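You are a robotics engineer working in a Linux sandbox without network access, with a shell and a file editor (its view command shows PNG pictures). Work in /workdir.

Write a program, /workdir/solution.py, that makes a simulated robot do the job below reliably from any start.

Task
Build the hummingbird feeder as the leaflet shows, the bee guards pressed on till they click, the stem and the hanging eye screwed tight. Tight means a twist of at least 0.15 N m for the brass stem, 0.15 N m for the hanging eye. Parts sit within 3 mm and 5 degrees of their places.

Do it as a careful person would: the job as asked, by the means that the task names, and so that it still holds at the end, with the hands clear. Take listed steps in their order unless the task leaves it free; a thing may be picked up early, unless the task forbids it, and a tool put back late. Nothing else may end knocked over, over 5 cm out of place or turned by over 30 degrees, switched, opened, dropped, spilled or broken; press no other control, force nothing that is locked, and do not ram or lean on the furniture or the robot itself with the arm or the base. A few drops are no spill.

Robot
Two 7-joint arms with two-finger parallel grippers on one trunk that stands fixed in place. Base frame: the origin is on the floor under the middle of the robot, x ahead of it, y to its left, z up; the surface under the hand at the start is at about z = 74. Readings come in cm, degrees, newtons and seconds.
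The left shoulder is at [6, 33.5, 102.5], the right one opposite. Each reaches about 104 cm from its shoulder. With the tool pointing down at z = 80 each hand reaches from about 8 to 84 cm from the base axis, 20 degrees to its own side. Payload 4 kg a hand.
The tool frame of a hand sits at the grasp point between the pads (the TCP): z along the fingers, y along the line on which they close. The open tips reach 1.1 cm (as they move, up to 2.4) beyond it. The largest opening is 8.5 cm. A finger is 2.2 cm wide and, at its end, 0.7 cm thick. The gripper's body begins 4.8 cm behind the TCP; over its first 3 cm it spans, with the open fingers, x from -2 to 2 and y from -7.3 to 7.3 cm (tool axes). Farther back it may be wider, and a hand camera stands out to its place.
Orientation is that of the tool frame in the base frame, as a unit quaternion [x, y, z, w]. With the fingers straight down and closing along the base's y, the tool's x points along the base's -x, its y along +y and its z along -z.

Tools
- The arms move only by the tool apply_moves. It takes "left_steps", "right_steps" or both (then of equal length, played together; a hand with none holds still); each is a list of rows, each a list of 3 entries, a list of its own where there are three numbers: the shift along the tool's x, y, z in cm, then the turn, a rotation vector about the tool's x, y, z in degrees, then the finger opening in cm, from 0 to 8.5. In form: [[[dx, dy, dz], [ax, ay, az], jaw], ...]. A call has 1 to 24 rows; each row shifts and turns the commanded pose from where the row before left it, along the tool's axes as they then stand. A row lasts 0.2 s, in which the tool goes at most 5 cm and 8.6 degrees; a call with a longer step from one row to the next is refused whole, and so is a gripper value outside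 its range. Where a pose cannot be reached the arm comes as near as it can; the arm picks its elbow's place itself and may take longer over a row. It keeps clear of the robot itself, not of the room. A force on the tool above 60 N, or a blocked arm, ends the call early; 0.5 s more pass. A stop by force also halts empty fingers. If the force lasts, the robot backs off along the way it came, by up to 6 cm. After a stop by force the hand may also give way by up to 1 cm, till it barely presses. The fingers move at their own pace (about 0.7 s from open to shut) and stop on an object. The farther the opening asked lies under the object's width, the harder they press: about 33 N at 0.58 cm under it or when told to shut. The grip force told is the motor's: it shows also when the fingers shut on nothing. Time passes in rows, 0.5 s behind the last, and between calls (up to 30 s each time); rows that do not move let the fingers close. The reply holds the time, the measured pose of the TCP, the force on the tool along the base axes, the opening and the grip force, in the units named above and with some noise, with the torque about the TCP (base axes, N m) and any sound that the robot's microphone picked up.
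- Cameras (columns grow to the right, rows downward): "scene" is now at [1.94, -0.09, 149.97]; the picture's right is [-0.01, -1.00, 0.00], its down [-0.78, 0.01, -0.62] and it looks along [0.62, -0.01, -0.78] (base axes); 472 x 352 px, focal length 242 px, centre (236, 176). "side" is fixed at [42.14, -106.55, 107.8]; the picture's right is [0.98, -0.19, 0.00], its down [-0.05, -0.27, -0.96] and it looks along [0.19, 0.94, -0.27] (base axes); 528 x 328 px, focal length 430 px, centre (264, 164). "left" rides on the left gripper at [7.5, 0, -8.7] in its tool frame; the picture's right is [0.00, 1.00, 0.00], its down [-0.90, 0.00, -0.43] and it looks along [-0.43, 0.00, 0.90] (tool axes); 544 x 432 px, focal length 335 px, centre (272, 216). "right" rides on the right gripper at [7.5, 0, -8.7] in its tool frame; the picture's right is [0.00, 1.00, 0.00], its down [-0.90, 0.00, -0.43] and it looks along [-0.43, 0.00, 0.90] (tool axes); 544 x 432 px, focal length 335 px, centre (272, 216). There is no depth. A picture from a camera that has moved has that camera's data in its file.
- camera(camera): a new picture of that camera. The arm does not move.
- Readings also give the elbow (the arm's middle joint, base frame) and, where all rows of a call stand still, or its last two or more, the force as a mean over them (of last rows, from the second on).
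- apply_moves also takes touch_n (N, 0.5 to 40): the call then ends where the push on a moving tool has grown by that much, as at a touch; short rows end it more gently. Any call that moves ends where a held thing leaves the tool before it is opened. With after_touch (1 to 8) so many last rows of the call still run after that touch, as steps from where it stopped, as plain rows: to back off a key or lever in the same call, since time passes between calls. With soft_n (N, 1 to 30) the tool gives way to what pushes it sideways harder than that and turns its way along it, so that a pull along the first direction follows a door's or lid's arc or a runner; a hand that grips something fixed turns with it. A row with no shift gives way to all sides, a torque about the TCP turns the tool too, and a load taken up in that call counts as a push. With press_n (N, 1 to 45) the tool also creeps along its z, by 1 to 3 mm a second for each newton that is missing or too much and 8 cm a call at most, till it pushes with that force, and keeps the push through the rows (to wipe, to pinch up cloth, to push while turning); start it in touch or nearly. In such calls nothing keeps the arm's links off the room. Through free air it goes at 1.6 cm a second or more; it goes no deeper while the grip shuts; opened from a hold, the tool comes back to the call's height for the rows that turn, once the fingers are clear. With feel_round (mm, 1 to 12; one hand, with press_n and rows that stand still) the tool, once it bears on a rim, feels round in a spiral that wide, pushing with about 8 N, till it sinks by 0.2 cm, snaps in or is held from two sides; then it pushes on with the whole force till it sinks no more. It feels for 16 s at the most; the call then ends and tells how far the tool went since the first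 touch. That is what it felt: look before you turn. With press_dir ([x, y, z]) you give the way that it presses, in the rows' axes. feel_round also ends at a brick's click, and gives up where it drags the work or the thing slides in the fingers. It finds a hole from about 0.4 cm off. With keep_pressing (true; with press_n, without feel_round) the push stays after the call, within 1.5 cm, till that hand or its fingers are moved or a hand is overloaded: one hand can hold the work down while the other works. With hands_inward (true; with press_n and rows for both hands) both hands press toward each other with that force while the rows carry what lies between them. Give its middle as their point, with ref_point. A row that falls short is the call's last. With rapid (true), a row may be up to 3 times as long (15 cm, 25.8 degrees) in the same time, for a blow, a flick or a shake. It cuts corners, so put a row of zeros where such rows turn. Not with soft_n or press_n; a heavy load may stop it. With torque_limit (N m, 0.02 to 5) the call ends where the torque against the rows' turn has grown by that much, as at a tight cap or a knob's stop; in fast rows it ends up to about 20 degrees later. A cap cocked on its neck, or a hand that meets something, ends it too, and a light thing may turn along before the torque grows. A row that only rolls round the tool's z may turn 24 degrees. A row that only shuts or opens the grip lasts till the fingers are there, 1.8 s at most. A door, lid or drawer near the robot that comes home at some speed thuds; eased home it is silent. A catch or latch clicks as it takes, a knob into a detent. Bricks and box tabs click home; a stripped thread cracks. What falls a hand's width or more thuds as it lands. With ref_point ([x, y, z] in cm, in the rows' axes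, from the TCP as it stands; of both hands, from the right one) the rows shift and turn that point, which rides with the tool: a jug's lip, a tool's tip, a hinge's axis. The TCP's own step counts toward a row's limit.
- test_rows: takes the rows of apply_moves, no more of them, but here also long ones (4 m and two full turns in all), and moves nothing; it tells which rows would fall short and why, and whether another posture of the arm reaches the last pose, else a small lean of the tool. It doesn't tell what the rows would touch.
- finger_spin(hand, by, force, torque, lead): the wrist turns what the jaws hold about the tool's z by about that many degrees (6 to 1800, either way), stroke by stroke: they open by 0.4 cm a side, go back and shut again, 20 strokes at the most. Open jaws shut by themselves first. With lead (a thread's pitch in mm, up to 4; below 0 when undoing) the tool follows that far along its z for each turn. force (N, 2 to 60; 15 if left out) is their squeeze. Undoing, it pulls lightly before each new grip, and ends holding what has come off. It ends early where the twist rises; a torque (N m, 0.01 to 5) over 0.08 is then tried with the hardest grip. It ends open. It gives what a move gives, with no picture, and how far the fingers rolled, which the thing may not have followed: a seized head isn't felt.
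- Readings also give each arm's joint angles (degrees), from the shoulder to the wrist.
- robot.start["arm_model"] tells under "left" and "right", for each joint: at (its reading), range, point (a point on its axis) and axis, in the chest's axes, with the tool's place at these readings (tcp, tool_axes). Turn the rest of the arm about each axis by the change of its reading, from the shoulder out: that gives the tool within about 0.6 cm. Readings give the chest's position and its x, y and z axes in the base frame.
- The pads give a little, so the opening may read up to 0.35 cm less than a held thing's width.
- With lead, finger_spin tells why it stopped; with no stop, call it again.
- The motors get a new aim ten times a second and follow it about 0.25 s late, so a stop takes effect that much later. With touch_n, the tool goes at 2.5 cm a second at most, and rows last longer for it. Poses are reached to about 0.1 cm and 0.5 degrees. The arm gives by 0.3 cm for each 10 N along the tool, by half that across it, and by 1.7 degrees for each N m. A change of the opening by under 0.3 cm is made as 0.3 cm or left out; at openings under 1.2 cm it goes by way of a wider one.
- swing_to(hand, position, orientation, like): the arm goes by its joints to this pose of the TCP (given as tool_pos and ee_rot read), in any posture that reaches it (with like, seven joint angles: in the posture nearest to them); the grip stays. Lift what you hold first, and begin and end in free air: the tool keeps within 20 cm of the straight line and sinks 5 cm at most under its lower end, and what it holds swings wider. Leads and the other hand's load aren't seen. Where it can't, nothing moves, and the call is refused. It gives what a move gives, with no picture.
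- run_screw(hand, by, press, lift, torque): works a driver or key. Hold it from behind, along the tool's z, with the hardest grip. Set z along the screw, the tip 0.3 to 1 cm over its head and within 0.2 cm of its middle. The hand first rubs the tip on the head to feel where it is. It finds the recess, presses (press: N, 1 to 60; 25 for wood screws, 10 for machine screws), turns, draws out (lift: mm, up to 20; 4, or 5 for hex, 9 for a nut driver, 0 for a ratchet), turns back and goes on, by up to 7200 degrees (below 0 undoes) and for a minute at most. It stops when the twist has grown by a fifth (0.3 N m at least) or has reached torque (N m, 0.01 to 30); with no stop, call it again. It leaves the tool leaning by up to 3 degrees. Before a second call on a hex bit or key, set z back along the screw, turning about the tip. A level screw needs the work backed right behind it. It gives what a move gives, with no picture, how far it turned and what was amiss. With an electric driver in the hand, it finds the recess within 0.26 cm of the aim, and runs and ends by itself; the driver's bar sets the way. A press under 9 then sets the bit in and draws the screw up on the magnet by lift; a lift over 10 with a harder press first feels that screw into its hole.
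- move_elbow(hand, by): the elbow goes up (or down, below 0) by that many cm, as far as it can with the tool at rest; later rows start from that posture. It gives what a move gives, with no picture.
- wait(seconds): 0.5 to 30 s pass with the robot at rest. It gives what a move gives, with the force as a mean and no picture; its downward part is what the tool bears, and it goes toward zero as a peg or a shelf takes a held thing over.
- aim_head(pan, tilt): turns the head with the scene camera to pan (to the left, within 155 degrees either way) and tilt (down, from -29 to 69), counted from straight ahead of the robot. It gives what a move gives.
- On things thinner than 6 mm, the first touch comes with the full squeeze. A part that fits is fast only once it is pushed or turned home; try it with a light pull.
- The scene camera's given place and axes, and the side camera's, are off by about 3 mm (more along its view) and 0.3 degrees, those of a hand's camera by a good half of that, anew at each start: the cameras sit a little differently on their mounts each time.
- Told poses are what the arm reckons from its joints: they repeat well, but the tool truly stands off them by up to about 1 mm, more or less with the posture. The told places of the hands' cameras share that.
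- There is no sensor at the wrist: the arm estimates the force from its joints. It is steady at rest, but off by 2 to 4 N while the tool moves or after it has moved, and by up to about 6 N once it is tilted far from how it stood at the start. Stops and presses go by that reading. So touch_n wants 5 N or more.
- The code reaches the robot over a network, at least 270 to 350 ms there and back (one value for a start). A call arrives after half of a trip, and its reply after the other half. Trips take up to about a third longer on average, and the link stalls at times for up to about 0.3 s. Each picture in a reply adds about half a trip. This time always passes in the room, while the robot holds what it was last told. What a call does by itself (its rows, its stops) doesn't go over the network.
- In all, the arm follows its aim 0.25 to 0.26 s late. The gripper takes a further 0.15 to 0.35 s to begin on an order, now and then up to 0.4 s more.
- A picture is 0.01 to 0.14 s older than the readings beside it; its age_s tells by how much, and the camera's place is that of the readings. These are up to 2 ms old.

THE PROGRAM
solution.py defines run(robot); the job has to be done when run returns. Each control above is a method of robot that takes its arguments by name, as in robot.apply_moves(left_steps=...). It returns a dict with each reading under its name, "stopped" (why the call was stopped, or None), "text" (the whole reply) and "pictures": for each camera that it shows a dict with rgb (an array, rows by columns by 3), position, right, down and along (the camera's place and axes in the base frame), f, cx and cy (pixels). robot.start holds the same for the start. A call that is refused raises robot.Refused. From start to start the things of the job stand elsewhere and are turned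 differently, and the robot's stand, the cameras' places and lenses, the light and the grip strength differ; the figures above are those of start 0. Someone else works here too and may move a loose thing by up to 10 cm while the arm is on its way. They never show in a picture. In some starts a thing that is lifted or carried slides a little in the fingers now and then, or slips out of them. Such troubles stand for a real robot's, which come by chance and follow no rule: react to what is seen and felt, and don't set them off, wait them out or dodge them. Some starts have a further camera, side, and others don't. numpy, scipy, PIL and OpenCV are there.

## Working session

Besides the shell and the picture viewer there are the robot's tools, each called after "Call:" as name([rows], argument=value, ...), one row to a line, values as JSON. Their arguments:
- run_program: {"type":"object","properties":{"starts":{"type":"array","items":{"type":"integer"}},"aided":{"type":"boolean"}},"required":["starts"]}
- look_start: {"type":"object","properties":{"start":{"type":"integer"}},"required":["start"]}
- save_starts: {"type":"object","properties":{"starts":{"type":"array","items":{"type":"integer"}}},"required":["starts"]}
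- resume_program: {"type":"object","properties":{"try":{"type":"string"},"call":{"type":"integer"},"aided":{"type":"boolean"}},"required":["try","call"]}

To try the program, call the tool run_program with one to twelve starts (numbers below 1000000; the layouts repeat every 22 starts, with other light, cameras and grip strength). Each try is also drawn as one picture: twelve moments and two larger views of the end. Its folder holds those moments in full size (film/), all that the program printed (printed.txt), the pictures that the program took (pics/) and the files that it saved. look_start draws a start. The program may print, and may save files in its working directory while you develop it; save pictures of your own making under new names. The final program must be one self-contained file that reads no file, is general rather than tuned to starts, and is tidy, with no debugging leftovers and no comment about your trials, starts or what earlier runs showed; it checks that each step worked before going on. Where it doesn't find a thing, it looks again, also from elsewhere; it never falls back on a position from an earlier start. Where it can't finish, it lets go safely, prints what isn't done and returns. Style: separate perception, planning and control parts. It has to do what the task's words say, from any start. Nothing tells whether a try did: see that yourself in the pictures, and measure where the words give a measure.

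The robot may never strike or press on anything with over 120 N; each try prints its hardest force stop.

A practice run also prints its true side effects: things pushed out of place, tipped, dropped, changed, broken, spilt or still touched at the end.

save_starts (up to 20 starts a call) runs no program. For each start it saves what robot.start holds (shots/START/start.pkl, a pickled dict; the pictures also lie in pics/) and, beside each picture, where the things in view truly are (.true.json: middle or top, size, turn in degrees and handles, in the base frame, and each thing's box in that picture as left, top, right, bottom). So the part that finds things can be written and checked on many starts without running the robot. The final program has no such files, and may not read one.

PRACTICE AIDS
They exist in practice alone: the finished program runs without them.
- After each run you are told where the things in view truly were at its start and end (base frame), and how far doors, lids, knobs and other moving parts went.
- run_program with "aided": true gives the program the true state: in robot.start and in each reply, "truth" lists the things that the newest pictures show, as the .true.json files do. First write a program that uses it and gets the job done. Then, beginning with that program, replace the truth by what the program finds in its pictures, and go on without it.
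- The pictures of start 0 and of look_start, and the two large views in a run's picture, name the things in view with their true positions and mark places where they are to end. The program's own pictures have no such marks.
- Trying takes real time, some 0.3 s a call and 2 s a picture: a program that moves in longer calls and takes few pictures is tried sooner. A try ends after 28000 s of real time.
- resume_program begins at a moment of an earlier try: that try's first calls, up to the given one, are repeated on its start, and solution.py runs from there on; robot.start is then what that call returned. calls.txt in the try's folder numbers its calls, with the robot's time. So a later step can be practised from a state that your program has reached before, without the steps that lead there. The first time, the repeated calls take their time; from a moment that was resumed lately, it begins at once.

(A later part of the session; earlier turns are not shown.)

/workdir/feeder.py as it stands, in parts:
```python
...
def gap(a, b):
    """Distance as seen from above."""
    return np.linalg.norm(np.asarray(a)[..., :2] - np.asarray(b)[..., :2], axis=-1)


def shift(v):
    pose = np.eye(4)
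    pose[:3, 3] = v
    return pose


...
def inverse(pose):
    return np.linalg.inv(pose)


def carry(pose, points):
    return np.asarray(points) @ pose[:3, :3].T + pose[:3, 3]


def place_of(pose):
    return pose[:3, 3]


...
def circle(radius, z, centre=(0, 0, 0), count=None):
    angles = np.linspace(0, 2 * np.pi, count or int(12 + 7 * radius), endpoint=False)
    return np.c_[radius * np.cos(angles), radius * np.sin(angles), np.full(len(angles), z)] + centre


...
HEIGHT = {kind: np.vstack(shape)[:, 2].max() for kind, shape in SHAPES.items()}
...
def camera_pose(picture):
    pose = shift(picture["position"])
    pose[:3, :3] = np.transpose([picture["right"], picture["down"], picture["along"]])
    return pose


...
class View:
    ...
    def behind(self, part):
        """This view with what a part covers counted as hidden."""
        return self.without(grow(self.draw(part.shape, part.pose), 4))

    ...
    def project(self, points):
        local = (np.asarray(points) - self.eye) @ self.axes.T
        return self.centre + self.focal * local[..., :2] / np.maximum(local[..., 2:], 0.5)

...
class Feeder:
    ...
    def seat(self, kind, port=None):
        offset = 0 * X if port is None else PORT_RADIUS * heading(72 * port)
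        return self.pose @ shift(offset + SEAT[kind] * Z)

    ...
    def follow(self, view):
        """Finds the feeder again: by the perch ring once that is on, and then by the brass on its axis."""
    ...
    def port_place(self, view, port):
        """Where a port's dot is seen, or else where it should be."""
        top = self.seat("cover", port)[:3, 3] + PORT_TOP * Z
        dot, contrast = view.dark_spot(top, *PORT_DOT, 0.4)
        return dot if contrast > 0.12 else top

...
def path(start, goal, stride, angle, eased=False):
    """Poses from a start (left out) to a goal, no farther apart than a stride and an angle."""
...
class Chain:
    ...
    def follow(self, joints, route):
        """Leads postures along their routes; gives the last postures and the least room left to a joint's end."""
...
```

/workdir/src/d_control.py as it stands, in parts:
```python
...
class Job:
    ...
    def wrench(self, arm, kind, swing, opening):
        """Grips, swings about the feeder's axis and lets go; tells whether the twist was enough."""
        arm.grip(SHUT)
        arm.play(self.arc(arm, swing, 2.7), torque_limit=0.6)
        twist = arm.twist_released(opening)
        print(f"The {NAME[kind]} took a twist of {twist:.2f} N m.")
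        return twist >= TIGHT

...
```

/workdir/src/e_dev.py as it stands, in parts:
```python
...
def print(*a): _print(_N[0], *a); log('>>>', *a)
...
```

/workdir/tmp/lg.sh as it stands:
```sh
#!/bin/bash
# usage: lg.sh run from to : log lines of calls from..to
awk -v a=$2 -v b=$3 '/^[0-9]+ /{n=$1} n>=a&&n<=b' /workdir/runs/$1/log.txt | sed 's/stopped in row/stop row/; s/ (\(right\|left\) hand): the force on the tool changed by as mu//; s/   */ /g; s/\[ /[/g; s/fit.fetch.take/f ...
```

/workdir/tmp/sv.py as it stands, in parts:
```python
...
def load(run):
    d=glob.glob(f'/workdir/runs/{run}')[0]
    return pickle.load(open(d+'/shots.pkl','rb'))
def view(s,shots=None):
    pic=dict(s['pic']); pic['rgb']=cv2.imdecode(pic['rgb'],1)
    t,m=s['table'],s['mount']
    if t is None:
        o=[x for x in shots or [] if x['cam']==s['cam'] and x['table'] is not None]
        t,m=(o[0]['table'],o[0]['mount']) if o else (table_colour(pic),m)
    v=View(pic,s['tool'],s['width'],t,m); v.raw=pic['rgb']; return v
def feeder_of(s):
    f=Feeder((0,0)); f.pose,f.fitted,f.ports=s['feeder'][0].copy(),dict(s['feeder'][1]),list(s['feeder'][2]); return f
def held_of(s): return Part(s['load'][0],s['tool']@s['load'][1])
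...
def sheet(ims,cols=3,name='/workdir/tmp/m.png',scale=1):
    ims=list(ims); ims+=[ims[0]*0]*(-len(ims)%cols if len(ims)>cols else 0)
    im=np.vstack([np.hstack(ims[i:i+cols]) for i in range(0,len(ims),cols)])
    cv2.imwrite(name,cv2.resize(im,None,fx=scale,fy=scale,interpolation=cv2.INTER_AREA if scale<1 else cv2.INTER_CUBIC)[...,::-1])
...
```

```bash
cd /workdir && tmp/lg.sh 026_start1 84 125 190 | grep -v "look shot"
```

```text
84 f.f.t.travel.move 183s l 17 [51.06 22.33 82.79] y172 l40.3 w 2.76 F [-2 0 -1] M -0.07 q [6 66 -15 51 8 104 -10] 
 sight (0.1) stem [47.34 22.86 75. ] t95 q0.80 true [47.5, 22.9, 75.0] yaw -9.0 tilt 95 err [-0.16 -0.04]
 plan_grasp (0.1) stem left raise 1.9 [47.12 22.89 76.78] y172 l40
86 f.f.t.pinch.travel.move 186s l 7 [47.15 22.95 80.31] y171 l39.8 w 2.76 F [0 0 0] M -0.08 q [4 63 -17 65 9 94 -12] 
87 f.f.t.pinch.feel 188s l 8 [47.1 22.93 76.81] y171 l39.9 w 2.76 F [0 1 0] M 0.25 q [5 66 -16 65 10 91 -12] 
88 f.f.t.pinch.grip 190s l 2 [47.11 22.93 76.83] y171 l39.9 w 0.81 F [-1 1 0] M 0.07 q [5 66 -16 65 10 91 -12] 
 measure_held (0.0) shift [-0.05 0.04 0. ] stem [47.3 22.94 75. ] t95 q1.00 true [47.5, 22.9, 75.0] yaw 28.0 tilt 95 err [-0.2 0.04]
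 plan_put_down (0.2) [49.35 21.21 78.3 ] y-80 l56
90 fit.fetch.put_down.travel.move 194s l 24 [47.99 22.19 83.24] y-144 l37.4 w 0.0 F [1 -1 -2] M -0.3 q [24 56 2 69 11 90 -62] stop row 15 (left hand): the held thing left the tool; the comma
>>> Trouble: the brass stem slipped out of the fingers.
91 recover.free_hand.grip 196s l 2 [48.04 22.16 83.19] y-144 l37.4 w 1.47 F [0 -1 -2] M -0.19 q [24 56 2 69 11 90 -61] 
92 recover.free_hand.rise.move 198s l 5 [47.98 22.16 91.27] y-144 l37.3 w 1.47 F [0 0 -2] M -0.04 q [24 50 3 66 11 99 -59] 
93 recover.look_over.travel.move 201s l 11 [48.25 22.61 96.01] y-120 l0.1 w 8.52 F [0 2 -1] M 0.07 q [17 22 5 96 -2 63 -72] 
95 recover.find_feeder.look_over.travel.move 204s l 11 [54.46 -0.29 100.04] y-150 l0.2 w 8.52 F [0 1 0] M 0.05 q [33 41 -3 55 2 84 -65] 
 follow (0.0) True [52.95 -0.99] spin -12.5 true [53.0, -1.0, 77.2] yaw -77.0 err [-0.05 0.01]
97 fit.fetch.search.sweep.park.travel.move 210s l 20 [47.92 45.99 98.03] y90 l0.2 w 8.52 F [1 1 -1] M 0.13 q [-35 23 -26 92 11 67 97] 
98 fit.fetch.search.sweep.travel.move 213s l 8 [39.95 54.02 97.97] y90 l0.2 w 8.52 F [1 0 -1] M 0.09 q [-50 18 -24 100 8 64 114] 
100 fit.fetch.search.sweep.travel.move 216s l 10 [39.94 35.96 98.07] y90 l0.3 w 8.52 F [-1 0 -1] M 0.09 q [-32 11 -31 109 6 62 88] 
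 plan_grasp (0.2) stem left bring 13.9 [49.7 35.9 76.65] y165 l0
102 f.f.t.travel.move 221s l 15 [49.7 35.87 84.2 ] y165 l0.3 w 2.76 F [0 1 0] M 0.25 q [-11 33 -10 104 8 44 12] 
 sight (0.1) stem [51.17 35.41 75. ] t95 q0.83 true [51.2, 35.4, 75.0] yaw 74.0 tilt 95 err [-0.03 0.01]
 plan_grasp (0.1) stem left bring 12.3 [49.63 35.83 76.65] y165 l0
104 f.f.t.pinch.travel.move 223s l 3 [49.68 35.83 80.22] y165 l0.3 w 2.76 F [0 1 0] M 0.05 q [-10 37 -9 106 9 38 11] 
105 f.f.t.pinch.feel 225s l 8 [49.68 35.82 76.65] y165 l0.3 w 2.76 F [1 1 -1] M 0.23 q [-10 41 -8 108 10 32 10] 
106 f.f.t.pinch.grip 227s l 2 [49.67 35.82 76.69] y165 l0.3 w 0.75 F [0 2 0] M 0.13 q [-10 41 -8 108 10 31 10] 
 measure_held (0.0) shift [-0.2 0.06 0. ] stem [50.97 35.47 75. ] t95 q1.00 true [51.2, 35.4, 75.0] yaw 75.0 tilt 95 err [-0.23 0.07]
 plan_put_down (0.2) [49.84 31.75 76.69] y145 l0
108 fit.fetch.put_down.travel.move 230s l 8 [49.85 31.72 78.24] y145 l0.1 w 0.75 F [0 1 -1] M 0.07 q [-8 40 -13 107 15 35 20] 
109 fit.fetch.put_down.feel 233s l 12 [49.88 31.78 76.67] y145 l0.1 w 0.75 F [0 0 5] M 0.13 q [-7 42 -13 107 16 32 20] 
110 fit.fetch.put_down.let_go.grip 235s l 2 [49.86 31.79 76.68] y145 l0.1 w 2.85 F [2 0 0] M 0.13 q [-7 42 -13 107 15 33 20] 
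111 fit.fetch.put_down.rise.move 236s l 1 [49.9 31.71 80.23] y145 l0.5 w 2.85 F [-1 1 -1] M -0.01 q [-8 38 -14 106 14 37 21] 
 plan_grasp (0.2) stem left raise 3.4 [50.87 31.15 76.78] y145 l40
112 f.f.t.travel.move 240s l 11 [54.01 28.93 82.77] y144 l39.9 w 2.85 F [0 1 0] M -0.03 q [12 65 -5 52 18 102 17] 
 sight (0.1) stem [51.43 31.39 75. ] t95 q0.79 true [51.5, 31.3, 75.0] yaw 55.0 tilt 95 err [-0.07 0.09]
 plan_grasp (0.1) stem left raise 1.5 [51.25 31.52 76.78] y142 l40
114 f.f.t.pinch.travel.move 242s l 7 [51.32 31.54 80.25] y142 l40.1 w 2.85 F [0 0 -2] M -0.12 q [10 62 -6 64 20 92 18] 
115 f.f.t.pinch.feel 245s l 8 [51.26 31.54 76.65] y142 l40.2 w 2.85 F [0 0 -1] M 0.04 q [10 65 -5 64 20 89 17] 
116 f.f.t.pinch.grip 246s l 2 [51.27 31.53 76.69] y142 l40.1 w 0.81 F [0 0 0] M 0.04 q [10 65 -5 64 20 89 17] 
 measure_held (0.0) shift [0.02 -0.04 0. ] stem [51.46 31.36 75. ] t95 q1.00 true [51.5, 31.3, 75.0] yaw 55.0 tilt 95 err [-0.04 0.06]
 plan_put_down (0.2) [51.82 26.46 78.24] y60 l55
118 fit.fetch.put_down.travel.move 253s l 24 [51.87 26.54 83.79] y60 l55.2 w 0.81 F [0 0 0] M 0.05 q [-36 73 -50 68 2 84 119] 
119 fit.fetch.put_down.travel.move 254s l 5 [51.86 26.44 80.16] y60 l55.2 w 0.0 F [2 -1 -1] M -0.04 q [-36 76 -49 68 4 82 121] stop row 5 (left hand): the held thing left the tool; the comma
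>>> Trouble: the brass stem slipped out of the fingers.
120 recover.free_hand.grip 256s l 2 [51.85 26.42 80.14] y60 l55.2 w 1.47 F [2 0 0] M -0.07 q [-36 76 -49 68 4 82 121] 
121 recover.free_hand.rise.move 258s l 5 [51.86 26.47 88.22] y60 l55.2 w 1.47 F [1 0 2] M -0.23 q [-37 69 -52 68 0 87 117] 
122 recover.look_over.travel.move 261s l 13 [51.36 26.2 95.95] y30 l0.3 w 8.52 F [1 0 -2] M 0.04 q [-24 34 -52 90 28 70 117] 
124 recover.find_feeder.look_over.travel.move 265s l 12 [51.3 -0.99 99.94] y-0 l0.3 w 8.52 F [0 0 -1] M 0.07 q [15 46 -52 60 35 88 122] 
 follow (0.1) True [53.01 -1.04] spin -12.5 true [53.0, -1.0, 77.2] yaw -77.0 err [0.01 -0.04]
 plan_grasp (0.2) stem left raise 2.7 [45.06 17.03 76.78] y59 l40
```

```bash
cd /workdir && tmp/lg.sh 026_start7 281 300 230 | grep -v "look shot\|plan_" | sed 's/ q \[[^]]*\]//'; echo; tmp/lg.sh 026_start7 343 349 230 | grep -v "look shot\|plan_" | sed 's/ q \[[^]]*\]//'
```

```text
281 f.f.t.pinch.grip 678s r 2 [54.87 -4.94 76.83] y120 l0.1 w 1.6 F [-1 1 3] M 0.12 
 measure_held (0.0) shift [-0.01 -0.02 0. ] guard [54.93 -5.09 74.78] t0 q1.00 true [54.9, -5.0, 74.8] yaw 33.0 err [0.03 -0.09]
283 fit.line_up.travel.move 682s r 13 [44.68 -1.66 85.12] y130 l0.1 w 1.6 F [0 -2 1] M 0.14 
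 measure_held (0.0) shift [0. 0. 0.] guard [44.71 -1.8 83.08] t0 q1.00 true [44.7, -1.7, 83.1] yaw 43.0 err [0.01 -0.1 ]
 centre_on_brass (0.0) no
 follow (0.0) True [44.51 4.64] spin -61.5 true [44.6, 4.7, 77.2] yaw -91.0 err [-0.09 -0.06]
 port_place (0.0) [47.1 0.14 79.8 ] off [0.15 -0.02 -0. ]
285 fit.insert.move 685s r 6 [47.06 0.22 83.25] y130 l0.1 w 1.6 F [2 0 2] M 0.06 
286 fit.insert.feel 688s r 10 [47.05 0.3 81.97] y130 l0.1 w 1.6 F [-2 -2 6] M -0.06 
287 fit.press_home.feel 693s r 22 [47.13 0.32 81.41] y130 l0.1 w 1.55 F [-1 -1 6] M 0.0 stop row 21
288 fit.press_home.feel 697s r 23 [47.15 0.33 81.41] y130 l0.3 w 1.55 F [-2 -2 5] M 0.05 stop row 18
289 fit.press_home.feel 702s r 24 [47.18 0.35 81.41] y130 l0.3 w 1.55 F [-1 -1 7] M -0.02 stop row 19
>>> Trouble: the bee guard didn't click.
290 recover.free_hand.put_down.travel.move 705s r 11 [50.87 -15.17 78.21] y120 l0.2 w 1.55 F [-1 2 2] M 0.21 
291 recover.free_hand.put_down.feel 709s r 12 [50.87 -15.05 76.44] y120 l0.3 w 1.55 F [0 -1 2] M 0.19 
292 recover.free_hand.put_down.let_go.grip 710s r 2 [50.91 -15.13 76.43] y120 l0.2 w 3.21 F [-1 0 1] M 0.2 
293 recover.free_hand.put_down.rise.move 712s r 1 [50.92 -15.09 79.55] y120 l0.2 w 3.21 F [0 0 3] M 0.1 
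294 recover.look_over.travel.move 714s r 9 [51.15 -15.46 95.98] y120 l0.4 w 8.48 F [2 -1 2] M 0.12 
296 recover.find_feeder.look_over.travel.move 718s r 10 [45.91 3.98 100. ] y150 l0.2 w 8.48 F [0 -1 2] M 0.11 
 follow (0.1) True [44.71 4.58] spin -62.5 true [44.6, 4.7, 77.2] yaw -92.0 err [0.11 -0.12]
298 f.f.t.travel.move 722s r 11 [50.86 -15.18 84.35] y120 l0.2 w 3.23 F [-1 -1 3] M -0.02 
 sight (0.1) guard [50.96 -15.29 74.78] t0 q1.03 true [50.9, -15.1, 74.8] yaw 43.0 err [0.06 -0.19]
300 f.f.t.pinch.travel.move 725s r 7 [50.9 -15.17 79.33] y120 l0.3 w 3.23 F [1 0 3] M 0.18 

343 fit.insert.move 808s r 2 [41.18 1.26 83.33] y-169 l8.3 w 1.6 F [0 0 1] M 0.13 
344 fit.insert.settle.move 809s r 1 [41.15 1.25 83.33] y-168 l8.3 w 1.6 F [-1 -1 2] M 0.06 
345 fit.insert.settle.move 810s r 1 [41.24 1.11 83.29] y-168 l8.3 w 1.6 F [0 -2 1] M 0.08 
346 fit.insert.feel 813s r 10 [41.1 1.11 82.08] y-168 l8.3 w 1.6 F [0 -2 6] M 0.0 
347 fit.press_home.feel 818s r 22 [41.14 1.17 81.52] y-168 l8.2 w 1.6 F [-1 -1 4] M 0.08 stop row 20
348 fit.press_home.feel 822s r 23 [41.15 1.17 81.69] y-168 l8.6 w 1.6 F [-5 -1 7] M -0.02 stop row 16
349 fit.press_home.feel 827s r 24 [41.27 1.17 81.55] y-169 l8.4 w 1.6 F [-2 0 6] M -0.01 stop row 19
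>>> Trouble: the bee guard didn't click.
```

```bash
cd /workdir && f() { tmp/lg.sh $1 $2 $3 230 | grep -v "look shot\|plan_s" | sed 's/ q \[[^]]*\]//; s/ M [-0-9.]*//'; echo; }; f 026_start0 326 350; f 026_start5 324 335; f 026_start6 184 194
```

```text
326 f.f.t.pinch.settle.move 741s r 1 [47.02 -52.59 79.24] y-180 l0.1 w 3.23 F [-1 -1 0] 
327 f.f.t.pinch.feel 743s r 5 [46.94 -52.56 76.74] y-180 l0.1 w 3.23 F [-1 -1 1] 
328 f.f.t.pinch.grip 744s r 2 [46.92 -52.56 76.77] y-180 l0.3 w 1.55 F [-1 -2 -1] 
 measure_held (0.0) shift [0.04 0.08 0. ] guard [47.03 -52.48 74.78] t0 q1.00 true [46.9, -52.6, 74.8] yaw 72.0 err [0.13 0.12]
330 fit.line_up.travel.move 750s r 22 [51.93 -3.01 83.86] y-153 l0.2 w 1.55 F [-2 -2 -1] 
 measure_held (0.0) shift [-0. 0. 0.] guard [52.06 -2.94 81.9 ] t0 q1.00 true [51.9, -3.1, 81.9] yaw 99.0 err [0.16 0.16]
 centre_on_brass (0.0) no
 follow (0.1) True [58.35 -3.09] spin -118.0 true [58.1, -3.1, 77.2] yaw -95.0 err [0.25 0.01]
 port_place (0.0) [53.24 -2.28 79.8 ] off [-0.09 -0.07 0. ]
332 fit.insert.move 752s r 2 [53.22 -2.31 83. ] y-153 l0.3 w 1.55 F [-2 -1 1] 
333 fit.insert.settle.move 753s r 1 [53.27 -2.34 83.14] y-153 l0.3 w 1.55 F [-2 -2 0] 
334 fit.insert.feel 756s r 10 [53.21 -2.34 82.46] y-153 l0.2 w 1.55 F [-2 0 2] stop row 10
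335 fit.insert.move 757s r 1 [53.25 -2.34 83.08] y-153 l0.3 w 1.55 F [-1 -1 -1] 
336 fit.insert.settle.move 758s r 1 [53.57 -2.19 83.19] y-153 l0.3 w 1.55 F [-2 -1 0] 
337 fit.insert.settle.move 759s r 1 [53.45 -2.24 83.04] y-153 l0.3 w 1.55 F [-1 -1 -1] 
338 fit.insert.feel 762s r 10 [53.5 -2.22 82.55] y-153 l0.3 w 1.55 F [-2 -1 2] stop row 9c
339 fit.insert.move 763s r 1 [53.48 -2.22 83.13] y-153 l0.3 w 1.55 F [-1 -1 -2] 
340 fit.insert.settle.move 764s r 1 [53.06 -2.28 83.06] y-153 l0.2 w 1.55 F [-1 -1 0] 
341 fit.insert.feel 767s r 10 [53.1 -2.26 82.4 ] y-153 l0.3 w 1.55 F [-1 -1 2] stop row 10
342 fit.insert.move 768s r 1 [53.14 -2.24 83.14] y-153 l0.3 w 1.55 F [-1 -1 -1] 
343 fit.insert.settle.move 769s r 1 [53.27 -2.11 83.09] y-152 l0.7 w 1.55 F [-1 -2 1] 
344 fit.insert.feel 772s r 10 [53.27 -2.09 82.56] y-152 l0.8 w 1.55 F [0 -2 0] stop row 10
345 fit.insert.move 773s r 1 [53.26 -2.1 83.13] y-152 l0.8 w 1.55 F [0 -1 -2] 
346 fit.insert.settle.move 774s r 1 [53.37 -2.41 83.09] y-153 l0.4 w 1.55 F [0 1 -2] 
347 fit.insert.feel 776s r 10 [53.28 -2.41 82.48] y-153 l0.4 w 1.55 F [-2 0 1] stop row 9c
348 fit.insert.move 777s r 1 [53.31 -2.41 83.17] y-153 l0.4 w 1.55 F [-1 0 -2] 
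>>> Trouble: the bee guard doesn't go on.
 plan_put_down (0.2) [63.07 -24.99 76.7 ] y-180 l0
349 recover.free_hand.put_down.travel.move 782s r 18 [63.04 -25.05 78.27] y-180 l0.8 w 1.55 F [-2 0 0] 
350 recover.free_hand.put_down.feel 785s r 12 [63.06 -25.02 76.78] y-180 l0.7 w 1.55 F [-3 0 6] 

324 f.f.t.pinch.travel.move 759s r 7 [56.58 -31.33 79.11] y45 l0.1 w 3.2 F [0 0 0] 
325 f.f.t.pinch.settle.move 760s r 1 [56.61 -31.46 79.27] y45 l0.0 w 3.2 F [1 0 -1] 
326 f.f.t.pinch.feel 762s r 5 [56.64 -31.48 76.72] y45 l0.1 w 3.2 F [1 1 0] 
327 f.f.t.pinch.grip 764s r 2 [56.63 -31.47 76.74] y45 l0.1 w 1.56 F [1 1 0] 
 measure_held (0.0) shift [0.07 -0.03 0. ] guard [56.72 -31.49 74.78] t0 q1.00 true [56.6, -31.4, 74.8] yaw 147.0 err [0.12 -0.09]
329 fit.line_up.travel.move 770s r 24 [47.54 11.01 91.54] y98 l0.2 w 1.56 F [1 0 0] 
330 fit.line_up.travel.move 772s r 4 [47.55 11.01 83.93] y98 l0.4 w 1.56 F [0 1 0] 
 measure_held (0.0) shift [0.01 0. 0. ] guard [47.67 10.96 81.99] t0 q1.00 true [47.5, 11.0, 82.0] yaw -159.0 err [0.17 -0.04]
 centre_on_brass (0.0) no
 follow (0.1) True [50.15 5.14] spin -98.0 true [50.0, 5.2, 77.2] yaw 102.0 err [0.15 -0.06]
 port_place (0.0) [47.81 9.57 79.8 ] off [0.05 -0.07 0. ]
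332 fit.insert.move 774s r 2 [47.81 9.56 83.18] y99 l0.1 w 1.56 F [1 1 1] 
333 fit.insert.feel 777s r 10 [47.78 9.62 82.44] y99 l0.1 w 1.56 F [1 0 1] stop row 10
334 fit.insert.move 778s r 1 [47.82 9.58 83.2 ] y99 l0.2 w 1.56 F [1 1 -1] 
335 fit.insert.settle.move 779s r 1 [47.97 9.45 83.15] y99 l0.5 w 1.56 F [2 2 -1] 

184 f.f.t.pinch.travel.move 474s r 7 [55.41 -18.37 79.11] y105 l0.1 w 4.79 F [-1 0 -1] 
185 f.f.t.pinch.settle.move 476s r 1 [55.55 -18.37 79.17] y105 l0.1 w 4.79 F [-1 -1 -1] 
186 f.f.t.pinch.feel 477s r 5 [55.52 -18.36 76.59] y105 l0.1 w 4.79 F [0 1 -1] 
187 f.f.t.pinch.grip 479s r 2 [55.54 -18.37 76.67] y105 l0.1 w 2.96 F [1 1 -2] 
 measure_held (0.0) shift [0.14 -0.02 -0. ] flower [55.67 -18.37 74.6 ] t0 q1.00 true [55.5, -18.4, 74.6] yaw 93.0 err [0.17 0.03]
189 fit.line_up.travel.move 485s r 20 [37.31 4.39 84.87] y-178 l0.3 w 2.96 F [0 1 -2] 
 measure_held (0.0) shift [-0.12 -0.02 -0. ] flower [37.31 4.49 82.81] t0 q1.00 true [37.3, 4.4, 82.8] yaw 171.0 tilt 1 err [0.01 0.09]
 centre_on_brass (0.0) no
 follow (0.1) True [43.39 6.9 ] spin -80.0 true [43.3, 6.9, 77.2] yaw 138.0 err [0.09 0. ]
 port_place (0.0) [38.96 4.63 79.8 ] off [0.07 0.13 0. ]
191 fit.insert.move 487s r 2 [38.77 4.56 83.01] y-178 l0.4 w 2.96 F [-1 0 -2] 
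192 fit.insert.settle.move 488s r 1 [38.93 4.62 83.05] y-178 l0.3 w 2.96 F [0 1 -3] 
193 fit.insert.feel 491s r 20 [38.9 4.61 82.25] y-178 l0.3 w 2.96 F [-1 0 -2] stop row 11
194 fit.insert.move 492s r 1 [38.9 4.66 83.06] y-178 l0.3 w 2.96 F [-1 1 -2] 
```

```bash
cd /workdir && cat tmp/rp.py tmp/sv.py; tmp/lg.sh 026_start0 329 331 | grep shot;  tmp/lg.sh 026_start5 328 331 | grep shot; tmp/lg.sh 026_start6 188 190 | grep shot; f() { tmp/lg.sh $1 $2 $3 230 | grep -v "look shot\|plan_s" | sed 's/ q \[[^]]*\]//; s/ M [-0-9.]*//'; echo; }; f 026_start0 351 372
```

```text
"""replay helpers: scene and arm at a given call of a run"""
import sys,re; sys.path[:0]=['/workdir/tmp']
from sv import *
import feeder as F
def joints_at(run,hand,n):
    q=None
    for l in open(glob.glob(f'/workdir/runs/{run}')[0]+'/log.txt'):
        m=re.match(r'(\d+) \S* \d+s (\w) \d+ \[(.*?)\].* w (\S+) .* q \[(.*?)\]',l)
        if m and int(m[1])<=n and m[2]==hand[0]: q=np.array(m[5].split(),float); w=float(m[4]); p=np.array(m[3].split(),float)
    return q,w,p
def job_at(run,n,S=None,verbose=False):
    S=S or load(run); st=pickle.load(open('/workdir/shots/0/start.pkl','rb'))
    class R: start=st
    job=Job(R); sc=job.scene
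    for s in S:
        if s['n']>n: break
        if s['feeder']: sc.feeder=feeder_of(s)
        t=s['tag']
        if t.startswith('first_look') or t.endswith('sight.look') or 'look_over' in t and 'confirm' not in t or 'search' in t:
            v=view(s,S); seen=sc.note(v)
            if verbose: print(s['n'],t,[(p.kind,p.middle[:2].round(1).tolist(),round(tilt_of(p.pose)),round(p.quality,2)) for p in seen])
            if t.startswith('first_look'): sc.chart(v); last=s['n']
            elif not sc.room.any(): sc.finish_chart()
        if t.endswith('pinch.look'):
            c=min(sc.loose,key=lambda p:gap(p.middle,place_of(s['tool']))-10*(p.kind=='ring')*(gap(p.middle,place_of(s['tool']))<11)); sc.loose.remove(c)
    for h,a in job.arms.items():
        q,w,p=joints_at(run,h,n); T=a.chain.forward(q[None])[0][0]; T[:3,3]=p
        job.link.readings.update({h+'_joint angles':q,h+'_width':w,h+'_tool_pos':p,h+'_ee_rot':Rotation.from_matrix(T[:3,:3]).as_quat()}); a.aim=a.pose; a.jaw=w
    return job
"""usage: sv.py run_dir idx [idx...] -> tmp/m.png"""
import sys,pickle,glob; sys.path[:0]=['/workdir','/workdir/tmp']
from feeder import *
np.set_printoptions(suppress=True,precision=2,linewidth=200)
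def load(run):
    d=glob.glob(f'/workdir/runs/{run}')[0]
    return pickle.load(open(d+'/shots.pkl','rb'))
def view(s,shots=None):
    pic=dict(s['pic']); pic['rgb']=cv2.imdecode(pic['rgb'],1)
    t,m=s['table'],s['mount']
    if t is None:
        o=[x for x in shots or [] if x['cam']==s['cam'] and x['table'] is not None]
        t,m=(o[0]['table'],o[0]['mount']) if o else (table_colour(pic),m)
    v=View(pic,s['tool'],s['width'],t,m); v.raw=pic['rgb']; return v
def feeder_of(s):
    f=Feeder((0,0)); f.pose,f.fitted,f.ports=s['feeder'][0].copy(),dict(s['feeder'][1]),list(s['feeder'][2]); return f
def held_of(s): return Part(s['load'][0],s['tool']@s['load'][1])
def outline(im,v,part,col):
    m=v.draw(part.shape,part.pose).astype(np.uint8); im[(m>0)&~(cv2.erode(m,np.ones((3,3)))>0)]=col
def render(s,shots,over=True):
    v=view(s,shots); im=v.raw.copy()
    if over and s['load']: outline(im,v,held_of(s),(0,255,255))
    cv2.putText(im,f"{s['n']} {s['tag'][-40:]}",(3,12),0,0.42,(255,255,0),1)
    return im
def sheet(ims,cols=3,name='/workdir/tmp/m.png',scale=1):
    ims=list(ims); ims+=[ims[0]*0]*(-len(ims)%cols if len(ims)>cols else 0)
    im=np.vstack([np.hstack(ims[i:i+cols]) for i in range(0,len(ims),cols)])
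    cv2.imwrite(name,cv2.resize(im,None,fx=scale,fy=scale,interpolation=cv2.INTER_AREA if scale<1 else cv2.INTER_CUBIC)[...,::-1])
if __name__=='__main__':
    S=load(sys.argv[1]); idx=list(map(int,sys.argv[2:])); sheet([render(S[i],S) for i in idx],3 if len(idx)!=4 else 2,scale=1 if len(idx)<=4 else 0.8)
329 f.f.t.pinch.look shot 78
331 fit.line_up.look shot 79
328 f.f.t.pinch.look shot 85
331 fit.line_up.look shot 86
188 f.f.t.pinch.look shot 49
190 fit.line_up.look shot 50
351 recover.free_hand.put_down.let_go.grip 787s r 2 [63.05 -25.02 76.78] y-180 l0.7 w 3.23 F [-2 0 1] 
352 recover.free_hand.put_down.rise.move 788s r 1 [63.06 -25.05 79.34] y-180 l0.3 w 3.23 F [0 -1 0] 
353 recover.look_over.travel.move 791s r 9 [63.54 -24.96 95.92] y180 l0.1 w 8.51 F [1 -1 0] 
355 recover.find_feeder.look_over.travel.move 795s r 11 [59.64 -2.31 99.94] y-150 l0.4 w 8.51 F [0 -1 -1] 
 follow (0.1) True [58.28 -2.94] spin -117.0 true [58.2, -3.1, 77.2] yaw -95.0 err [0.08 0.16]
 plan_grasp (0.2) guard right fit 1.1 [63.11 -24.96 76.84] y-165 l0
357 f.f.t.travel.move 799s r 12 [63.08 -25.01 84.28] y-165 l0.3 w 3.17 F [1 0 0] 
 sight (0.1) guard [63.15 -24.95 74.78] t0 q1.04 true [63.0, -25.1, 74.8] yaw 72.0 err [0.15 0.15]
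 plan_grasp (0.1) guard right fit 0.2 [63.15 -24.95 76.84] y-165 l0
359 f.f.t.pinch.travel.move 802s r 7 [63. -25.03 79.29] y-165 l0.3 w 3.17 F [0 -1 0] 
360 f.f.t.pinch.settle.move 803s r 1 [63.16 -25.03 79.37] y-165 l0.2 w 3.17 F [-2 0 0] 
361 f.f.t.pinch.feel 805s r 5 [63.11 -25.02 76.86] y-165 l0.3 w 3.17 F [0 -1 2] 
362 f.f.t.pinch.grip 806s r 2 [63.11 -25.02 76.87] y-165 l0.3 w 1.58 F [0 -1 2] 
 measure_held (0.0) shift [-0. 0.03 -0. ] guard [63.16 -24.98 74.78] t0 q1.00 true [63.0, -25.1, 74.8] yaw 72.0 err [0.16 0.12]
364 fit.line_up.travel.move 812s r 19 [51.89 -2.77 84.13] y-154 l0.2 w 1.58 F [-2 -2 1] 
 measure_held (0.0) shift [-0. 0.01 -0. ] guard [51.93 -2.68 82.05] t0 q1.00 true [51.8, -2.8, 82.1] yaw 83.0 err [0.13 0.12]
 centre_on_brass (0.0) no
 follow (0.1) True [58.32 -2.96] spin -118.0 true [58.2, -3.1, 77.2] yaw -95.0 err [0.12 0.14]
 port_place (0.0) [53.24 -2.24 79.8 ] off [-0.06 -0.16 0. ]
366 fit.insert.move 814s r 2 [53.2 -2.25 83.24] y-154 l0.5 w 1.58 F [-1 -2 0] 
367 fit.insert.settle.move 815s r 1 [53.24 -2.28 83.26] y-154 l0.5 w 1.58 F [-1 -2 0] 
368 fit.insert.settle.move 816s r 1 [53.32 -2.2 83.24] y-154 l0.5 w 1.58 F [-2 -2 1] 
369 fit.insert.feel 819s r 10 [53.36 -2.15 82.58] y-154 l0.5 w 1.58 F [-1 -1 0] stop row 10
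370 fit.insert.move 820s r 1 [53.36 -2.18 83.25] y-154 l0.3 w 1.58 F [0 -1 -2] 
371 fit.insert.settle.move 821s r 1 [53.5 -2.27 83.24] y-155 l0.5 w 1.58 F [0 0 -1] 
372 fit.insert.feel 824s r 10 [53.49 -2.22 82.6 ] y-155 l0.5 w 1.58 F [-2 0 1] stop row 10
```

```bash
cd /workdir && f() { tmp/lg.sh $1 $2 $3 230 | grep -v "look shot\|plan_s" | sed 's/ q \[[^]]*\]//; s/ M [-0-9.]*//'; echo; }; f 026_start0 373 386; cat > tmp/a.py <<'E'
import sys; sys.path[:0]=['/workdir/tmp']
from sv import *
ims=[]
for run,i in (('026_start0',79),('026_start5',86),('026_start6',50)):
    S=load(run); s=S[i]; v=view(s,S); f=feeder_of(s); f.follow(v.behind(held_of(s)))
    im=cv2.resize(v.raw,None,fx=2,fy=2,interpolation=cv2.INTER_CUBIC)
    h=held_of(s); port=min(range(5),key=lambda p:gap(place_of(f.seat('cover',p)),h.middle))
    d=f.port_place(v.behind(h),port)
    for p,c in ((d,(0,255,0)),(carry(h.pose,HEIGHT[h.kind]*Z),(0,255,255))):
        cv2.circle(im,tuple(np.round(v.project(p)*2+0.5).astype(int)),2,c,-1)
    c=(v.project(d)+v.project(h.middle)).astype(int)
    ims.append(im[c[1]-200:c[1]+200,c[0]-200:c[0]+200])
    print([ (t['name'],t['centre'],t['yaw']) for t in s['truth'] if gap(t['centre'],d)<7], d, h.middle)
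sheet(ims)
E
python3 tmp/a.py
```

```text
373 fit.insert.move 824s r 1 [53.52 -2.19 83.28] y-155 l0.3 w 1.58 F [-1 -2 -2] 
374 fit.insert.settle.move 826s r 1 [53.13 -2.22 83.23] y-154 l0.3 w 1.58 F [-1 0 0] 
375 fit.insert.feel 828s r 10 [53.14 -2.25 82.06] y-154 l0.2 w 1.58 F [-1 -2 6] 
376 fit.press_home.feel 834s r 22 [53.27 -2.17 81.43] y-154 l0.5 w 1.55 F [-1 -2 4] heard: snap | stop row 21
377 fit.let_go.grip 835s r 2 [53.18 -2.15 81.43] y-154 l0.3 w 3.23 F [-2 -1 0] 
378 fit.rise.move 837s r 5 [53.28 -2.16 88.45] y-154 l0.2 w 3.23 F [-1 -1 -1] 
 follow (0.1) True [58.17 -2.83] spin -118.0 true [58.0, -3.0, 77.2] yaw -95.0 err [0.17 0.17]
 shows (0.1) guard True true [52.9, -2.3, 79.8] yaw 93.0 err [0.25 0.36]
 plan_grasp (0.2) moat left fit 3.7 [34.69 16.31 77.14] y30 l0
380 f.f.t.use.park.travel.move 842s r 16 [47.93 -46.02 98.05] y-90 l0.2 w 3.23 F [0 -1 -1] 
381 f.f.t.use.park.unwind 844s r 0 [48.03 -46.04 98.03] y-90 l0.0 w 3.23 F [-1 1 -1] 
382 f.f.t.travel.move 848s l 13 [34.67 16.32 84.61] y30 l0.3 w 6.37 F [0 0 0] 
 sight (0.1) moat [34.58 16.31 75.4 ] t0 q0.90 true [34.6, 16.3, 75.4] yaw 140.0 err [-0.02 0.01]
 plan_grasp (0.1) moat left fit 2.4 [34.58 16.31 77.14] y30 l0
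384 f.f.t.pinch.travel.move 851s l 7 [34.56 16.32 79.9 ] y30 l0.3 w 6.37 F [-2 -1 1] 
385 f.f.t.pinch.feel 853s l 6 [34.57 16.35 77.07] y30 l0.3 w 6.37 F [0 0 1] 
386 f.f.t.pinch.grip 855s l 2 [34.58 16.35 77.11] y30 l0.3 w 4.85 F [0 0 1] 

[('nectar dish', [58.1, -3.1, 77.2], -95.0), ('perch ring', [58.2, -3.1, 76.3], 74.0), ('feeder cover', [58.1, -3.2, 78.3], 45.0), ('flower', [57.2, 1.9, 78.4], 138.0), ('flower', [53.1, -2.4, 78.4], 119.0), ('flower', [55.9, -7.7, 78.4], -179.0), ('bee guard', [57.3, 1.9, 79.8], 134.0), ('bee guard', [51.9, -3.1, 81.9], 99.0), ('bee guard', [55.8, -7.7, 79.8], 112.0), ('brass stem', [58.1, -3.1, 84.1], 56.0)] [53.24 -2.28 79.8 ] [51.87 -3.05 81.94]
[('nectar dish', [50.0, 5.2, 77.2], 102.0), ('perch ring', [50.0, 5.2, 76.3], 160.0), ('feeder cover', [50.0, 5.1, 78.3], 135.0), ('flower', [53.6, 8.8, 78.4], 120.0), ('flower', [45.0, 4.3, 78.4], 31.0), ('flower', [47.7, 9.7, 78.4], -7.0), ('bee guard', [47.5, 11.0, 82.0], -159.0), ('bee guard', [53.6, 8.8, 79.8], 55.0), ('bee guard', [45.0, 4.3, 79.8], 178.0), ('brass stem', [50.0, 5.2, 84.1], 57.0)] [47.81  9.57 79.8 ] [47.54 11.1  81.95]
[('nectar dish', [43.3, 6.9, 77.2], 138.0), ('perch ring', [43.3, 6.9, 76.3], 49.0), ('feeder cover', [43.4, 6.9, 78.3], 82.0), ('flower', [44.3, 1.9, 78.4], -143.0), ('flower', [37.3, 4.4, 82.8], 171.0), ('brass stem', [43.3, 6.9, 84.1], -18.0)] [38.96  4.63 79.8 ] [37.3   4.37 82.81]
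```

View /workdir/tmp/m.png

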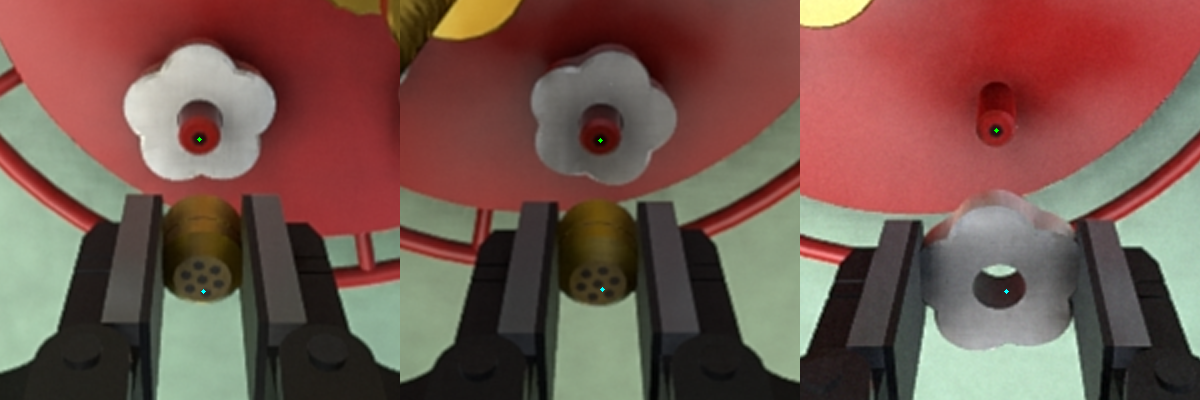

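```bash
cd /workdir && python3 - <<'E'
import re
s=open('tmp/sv.py').read()
s=s.replace("""    return pickle.load(open(d+'/shots.pkl','rb'))""","""    S=pickle.load(open(d+'/shots.pkl','rb'))
    st=pickle.load(open('/workdir/shots/0/start.pkl','rb')); M={}
    for h in ('left','right'):
        T=shift(st[h+'_tool_pos']); T[:3,:3]=Rotation.from_quat(st[h+'_ee_rot']).as_matrix(); M[h]=inverse(T)@camera_pose(st['pictures'][h])
    for s in S: s['tool0']=s['tool']; s['tool']=camera_pose(s['pic'])@inverse(M[s['cam']])
    return S""")
open('tmp/sv.py','w').write(s)
E
cat >> tmp/a.py <<'E'
E
sed -i 's/^    print(\[ (t.*$/    print(d, h.middle, place_of(s["tool"]), place_of(s["tool0"]), s["mount"], place_of(s["load"][1]))/' tmp/a.py; python3 tmp/a.py; grep -h "first_look (" runs/026_start*/log.txt
```

```text
[53.24 -2.28 79.8 ] [52.06 -2.94 81.9 ] [52.12 -2.9  83.82] [51.93 -3.01 83.86] [-0.16 -0.13  0.45] [-0.08  0.01  2.7 ]
[47.81  9.57 79.8 ] [47.71 10.99 81.94] [47.71 10.89 83.92] [47.55 11.01 83.93] [ 0.23 -0.02  0.31] [-0.11 -0.    2.76]
[38.96  4.63 79.8 ] [37.44  4.48 82.76] [37.45  4.49 84.83] [37.31  4.39 84.87] [ 0.01 -0.05  0.11] [0.   0.01 2.66]
      first_look (6.0) [array([-0.23,  0.17,  0.2 ]), array([-0.16, -0.13,  0.45])] foreign 3587
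      first_look (5.7) [array([-0.14, -0.15,  0.27]), array([0.09, 0.14, 0.09])] foreign 4063
      first_look (5.9) [array([0.05, 0.1 , 0.18]), array([ 0.24, -0.01,  0.08])] foreign 3349
      first_look (5.7) [array([ 0.05, -0.06, -0.1 ]), array([ 0.01,  0.15, -0.25])] foreign 3264
      first_look (5.8) [array([-0.19, -0.13,  0.03]), array([ 0.34,  0.07, -0.42])] foreign 3723
      first_look (5.4) [array([0.11, 0.01, 0.24]), array([ 0.23, -0.02,  0.31])] foreign 3570
      first_look (5.2) [array([0.1 , 0.04, 0.01]), array([ 0.01, -0.05,  0.11])] foreign 4148
      first_look (6.1) [array([-0.08, -0.06,  0.11]), array([ 0.09, -0.12, -0.36])] foreign 4488
```

View /workdir/tmp/m.png

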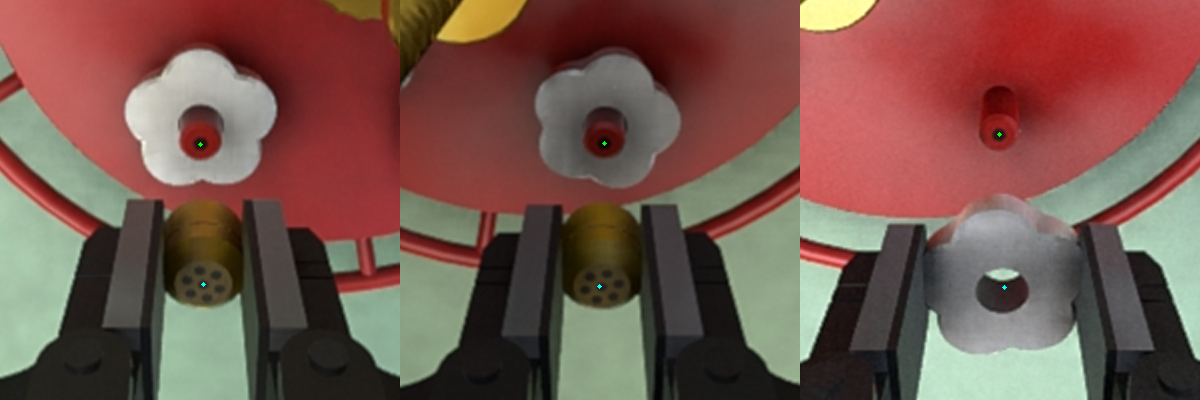

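```bash
cd /workdir && cat tmp/rel.py; for i in 0 1 2 5 6 7; do echo start $i; grep -h "twist" runs/026_start$i/printed.txt | sed 's/The //; s/took a twist of//; s/ N m.//' | tr '\n' ';'; echo; python3 tmp/rel.py 026_start$i | tail -4 | cut -c1-200; done; ls runs/026_start0; tail -30 runs/026_start0/printed.txt | cut -c1-200
```

```text
import sys; sys.path[:0]=['/workdir/tmp']
from sv import *
S=load(sys.argv[1])
for i,s in enumerate(S):
    if any(w in s['tag'] for w in('screw','tighten','find_feeder')) and s['truth']:
        T={t['name']:t for t in s['truth']}
        y=lambda n: T[n]['yaw'] if n in T else np.nan
        print(i,s['n'],s['tag'][:20],'dish',y('nectar dish'),'cover',y('feeder cover'),'stem-dish',wrap(y('brass stem')-y('nectar dish')),T.get('brass stem',{}).get('foot_top_z'),'eye-stem',wrap(y('hanging eye')-y('brass stem')),T.get('hanging eye',{}).get('foot_top_z'))
start 0
144 brass stem  0.48;482 hanging eye  0.29;
107 466 screw_down.sight_fee dish -74.0 cover 67.0 stem-dish 151.0 [79.4, 88.8] eye-stem 99.0 [87.8, 93.1]
108 469 screw_down.sight_fee dish 108.0 cover -111.0 stem-dish 150.0 [79.4, 88.8] eye-stem 98.0 [87.8, 93.1]
109 470 tighten_eye.hold_dow dish 108.0 cover -111.0 stem-dish 150.0 [79.4, 88.8] eye-stem 98.0 [87.8, 93.1]
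110 476 tighten_eye.hold_dow dish 109.0 cover -111.0 stem-dish 150.0 [79.4, 88.8] eye-stem 98.0 [87.8, 93.1]
start 1
195 brass stem  -0.03;201 brass stem  0.36;478 hanging eye  0.04;484 hanging eye  0.12;489 hanging eye  0.28;
122 462 screw_down.sight_fee dish 154.0 cover 165.0 stem-dish -163.0 [79.4, 88.8] eye-stem -14.0 [87.8, 93.1]
123 465 screw_down.sight_fee dish -24.0 cover -14.0 stem-dish -164.0 [79.4, 88.8] eye-stem -15.0 [87.8, 93.1]
124 466 tighten_eye.hold_dow dish -24.0 cover -14.0 stem-dish -164.0 [79.4, 88.8] eye-stem -15.0 [87.8, 93.1]
125 472 tighten_eye.hold_dow dish -24.0 cover -13.0 stem-dish -164.0 [79.4, 88.8] eye-stem -15.0 [87.8, 93.0]
start 2
167 brass stem  0.23;544 hanging eye  0.07;550 hanging eye  0.22;
130 528 screw_down.sight_fee dish 23.0 cover -39.0 stem-dish 19.0 [79.4, 88.8] eye-stem -44.0 [87.8, 93.1]
131 531 screw_down.sight_fee dish -154.0 cover 143.0 stem-dish 18.0 [79.4, 88.8] eye-stem -45.0 [87.8, 93.1]
132 532 tighten_eye.hold_dow dish -154.0 cover 143.0 stem-dish 18.0 [79.4, 88.8] eye-stem -45.0 [87.8, 93.1]
133 538 tighten_eye.hold_dow dish -154.0 cover 144.0 stem-dish 18.0 [79.4, 88.8] eye-stem -45.0 [87.8, 93.1]
start 5
159 brass stem  0.33;461 hanging eye  0.32;
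112 444 screw_down.sight_fee dish 129.0 cover 162.0 stem-dish -46.0 [79.4, 88.8] eye-stem 74.0 [87.8, 93.1]
113 447 screw_down.sight_fee dish -49.0 cover -16.0 stem-dish -46.0 [79.4, 88.8] eye-stem 73.0 [87.8, 93.1]
114 448 tighten_eye.hold_dow dish -49.0 cover -16.0 stem-dish -46.0 [79.4, 88.8] eye-stem 73.0 [87.8, 93.1]
115 455 tighten_eye.hold_dow dish -49.0 cover -15.0 stem-dish -46.0 [79.4, 88.8] eye-stem 73.0 [87.8, 93.0]
start 6
155 brass stem  0.19;161 brass stem  0.21;465 hanging eye  0.08;471 hanging eye  0.25;
108 450 screw_down.sight_fee dish 165.0 cover 109.0 stem-dish -157.0 [79.4, 88.8] eye-stem 98.0 [87.8, 93.1]
109 453 screw_down.sight_fee dish -12.0 cover -68.0 stem-dish -159.0 [79.4, 88.8] eye-stem 98.0 [87.8, 93.1]
110 454 tighten_eye.hold_dow dish -12.0 cover -68.0 stem-dish -159.0 [79.4, 88.8] eye-stem 98.0 [87.8, 93.1]
111 460 tighten_eye.hold_dow dish -12.0 cover -68.0 stem-dish -158.0 [79.4, 88.8] eye-stem 97.0 [87.8, 93.1]
start 7
159 brass stem  0.00;165 brass stem  0.10;171 brass stem  0.09;177 brass stem  0.14;183 brass stem  0.12;189 brass stem  0.32;560 hanging eye  0.32;
128 544 screw_down.sight_fee dish -64.0 cover -17.0 stem-dish -62.0 [79.4, 88.8] eye-stem -109.0 [87.8, 93.1]
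129 547 screw_down.sight_fee dish 118.0 cover 165.0 stem-dish -63.0 [79.4, 88.8] eye-stem -110.0 [87.8, 93.1]
130 548 tighten_eye.hold_dow dish 118.0 cover 165.0 stem-dish -63.0 [79.4, 88.8] eye-stem -110.0 [87.8, 93.1]
131 554 tighten_eye.hold_dow dish 118.0 cover 165.0 stem-dish -62.0 [79.4, 88.8] eye-stem -111.0 [87.8, 93.1]
calls.txt
film
film.png
log.txt
pics
printed.txt
shots.pkl
solution.py
144 The brass stem took a twist of 0.48 N m.
348 Trouble: the bee guard doesn't go on.
482 The hanging eye took a twist of 0.29 N m.
485 The feeder is built.
490 calls, 1156 s robot, 1483 s real
```

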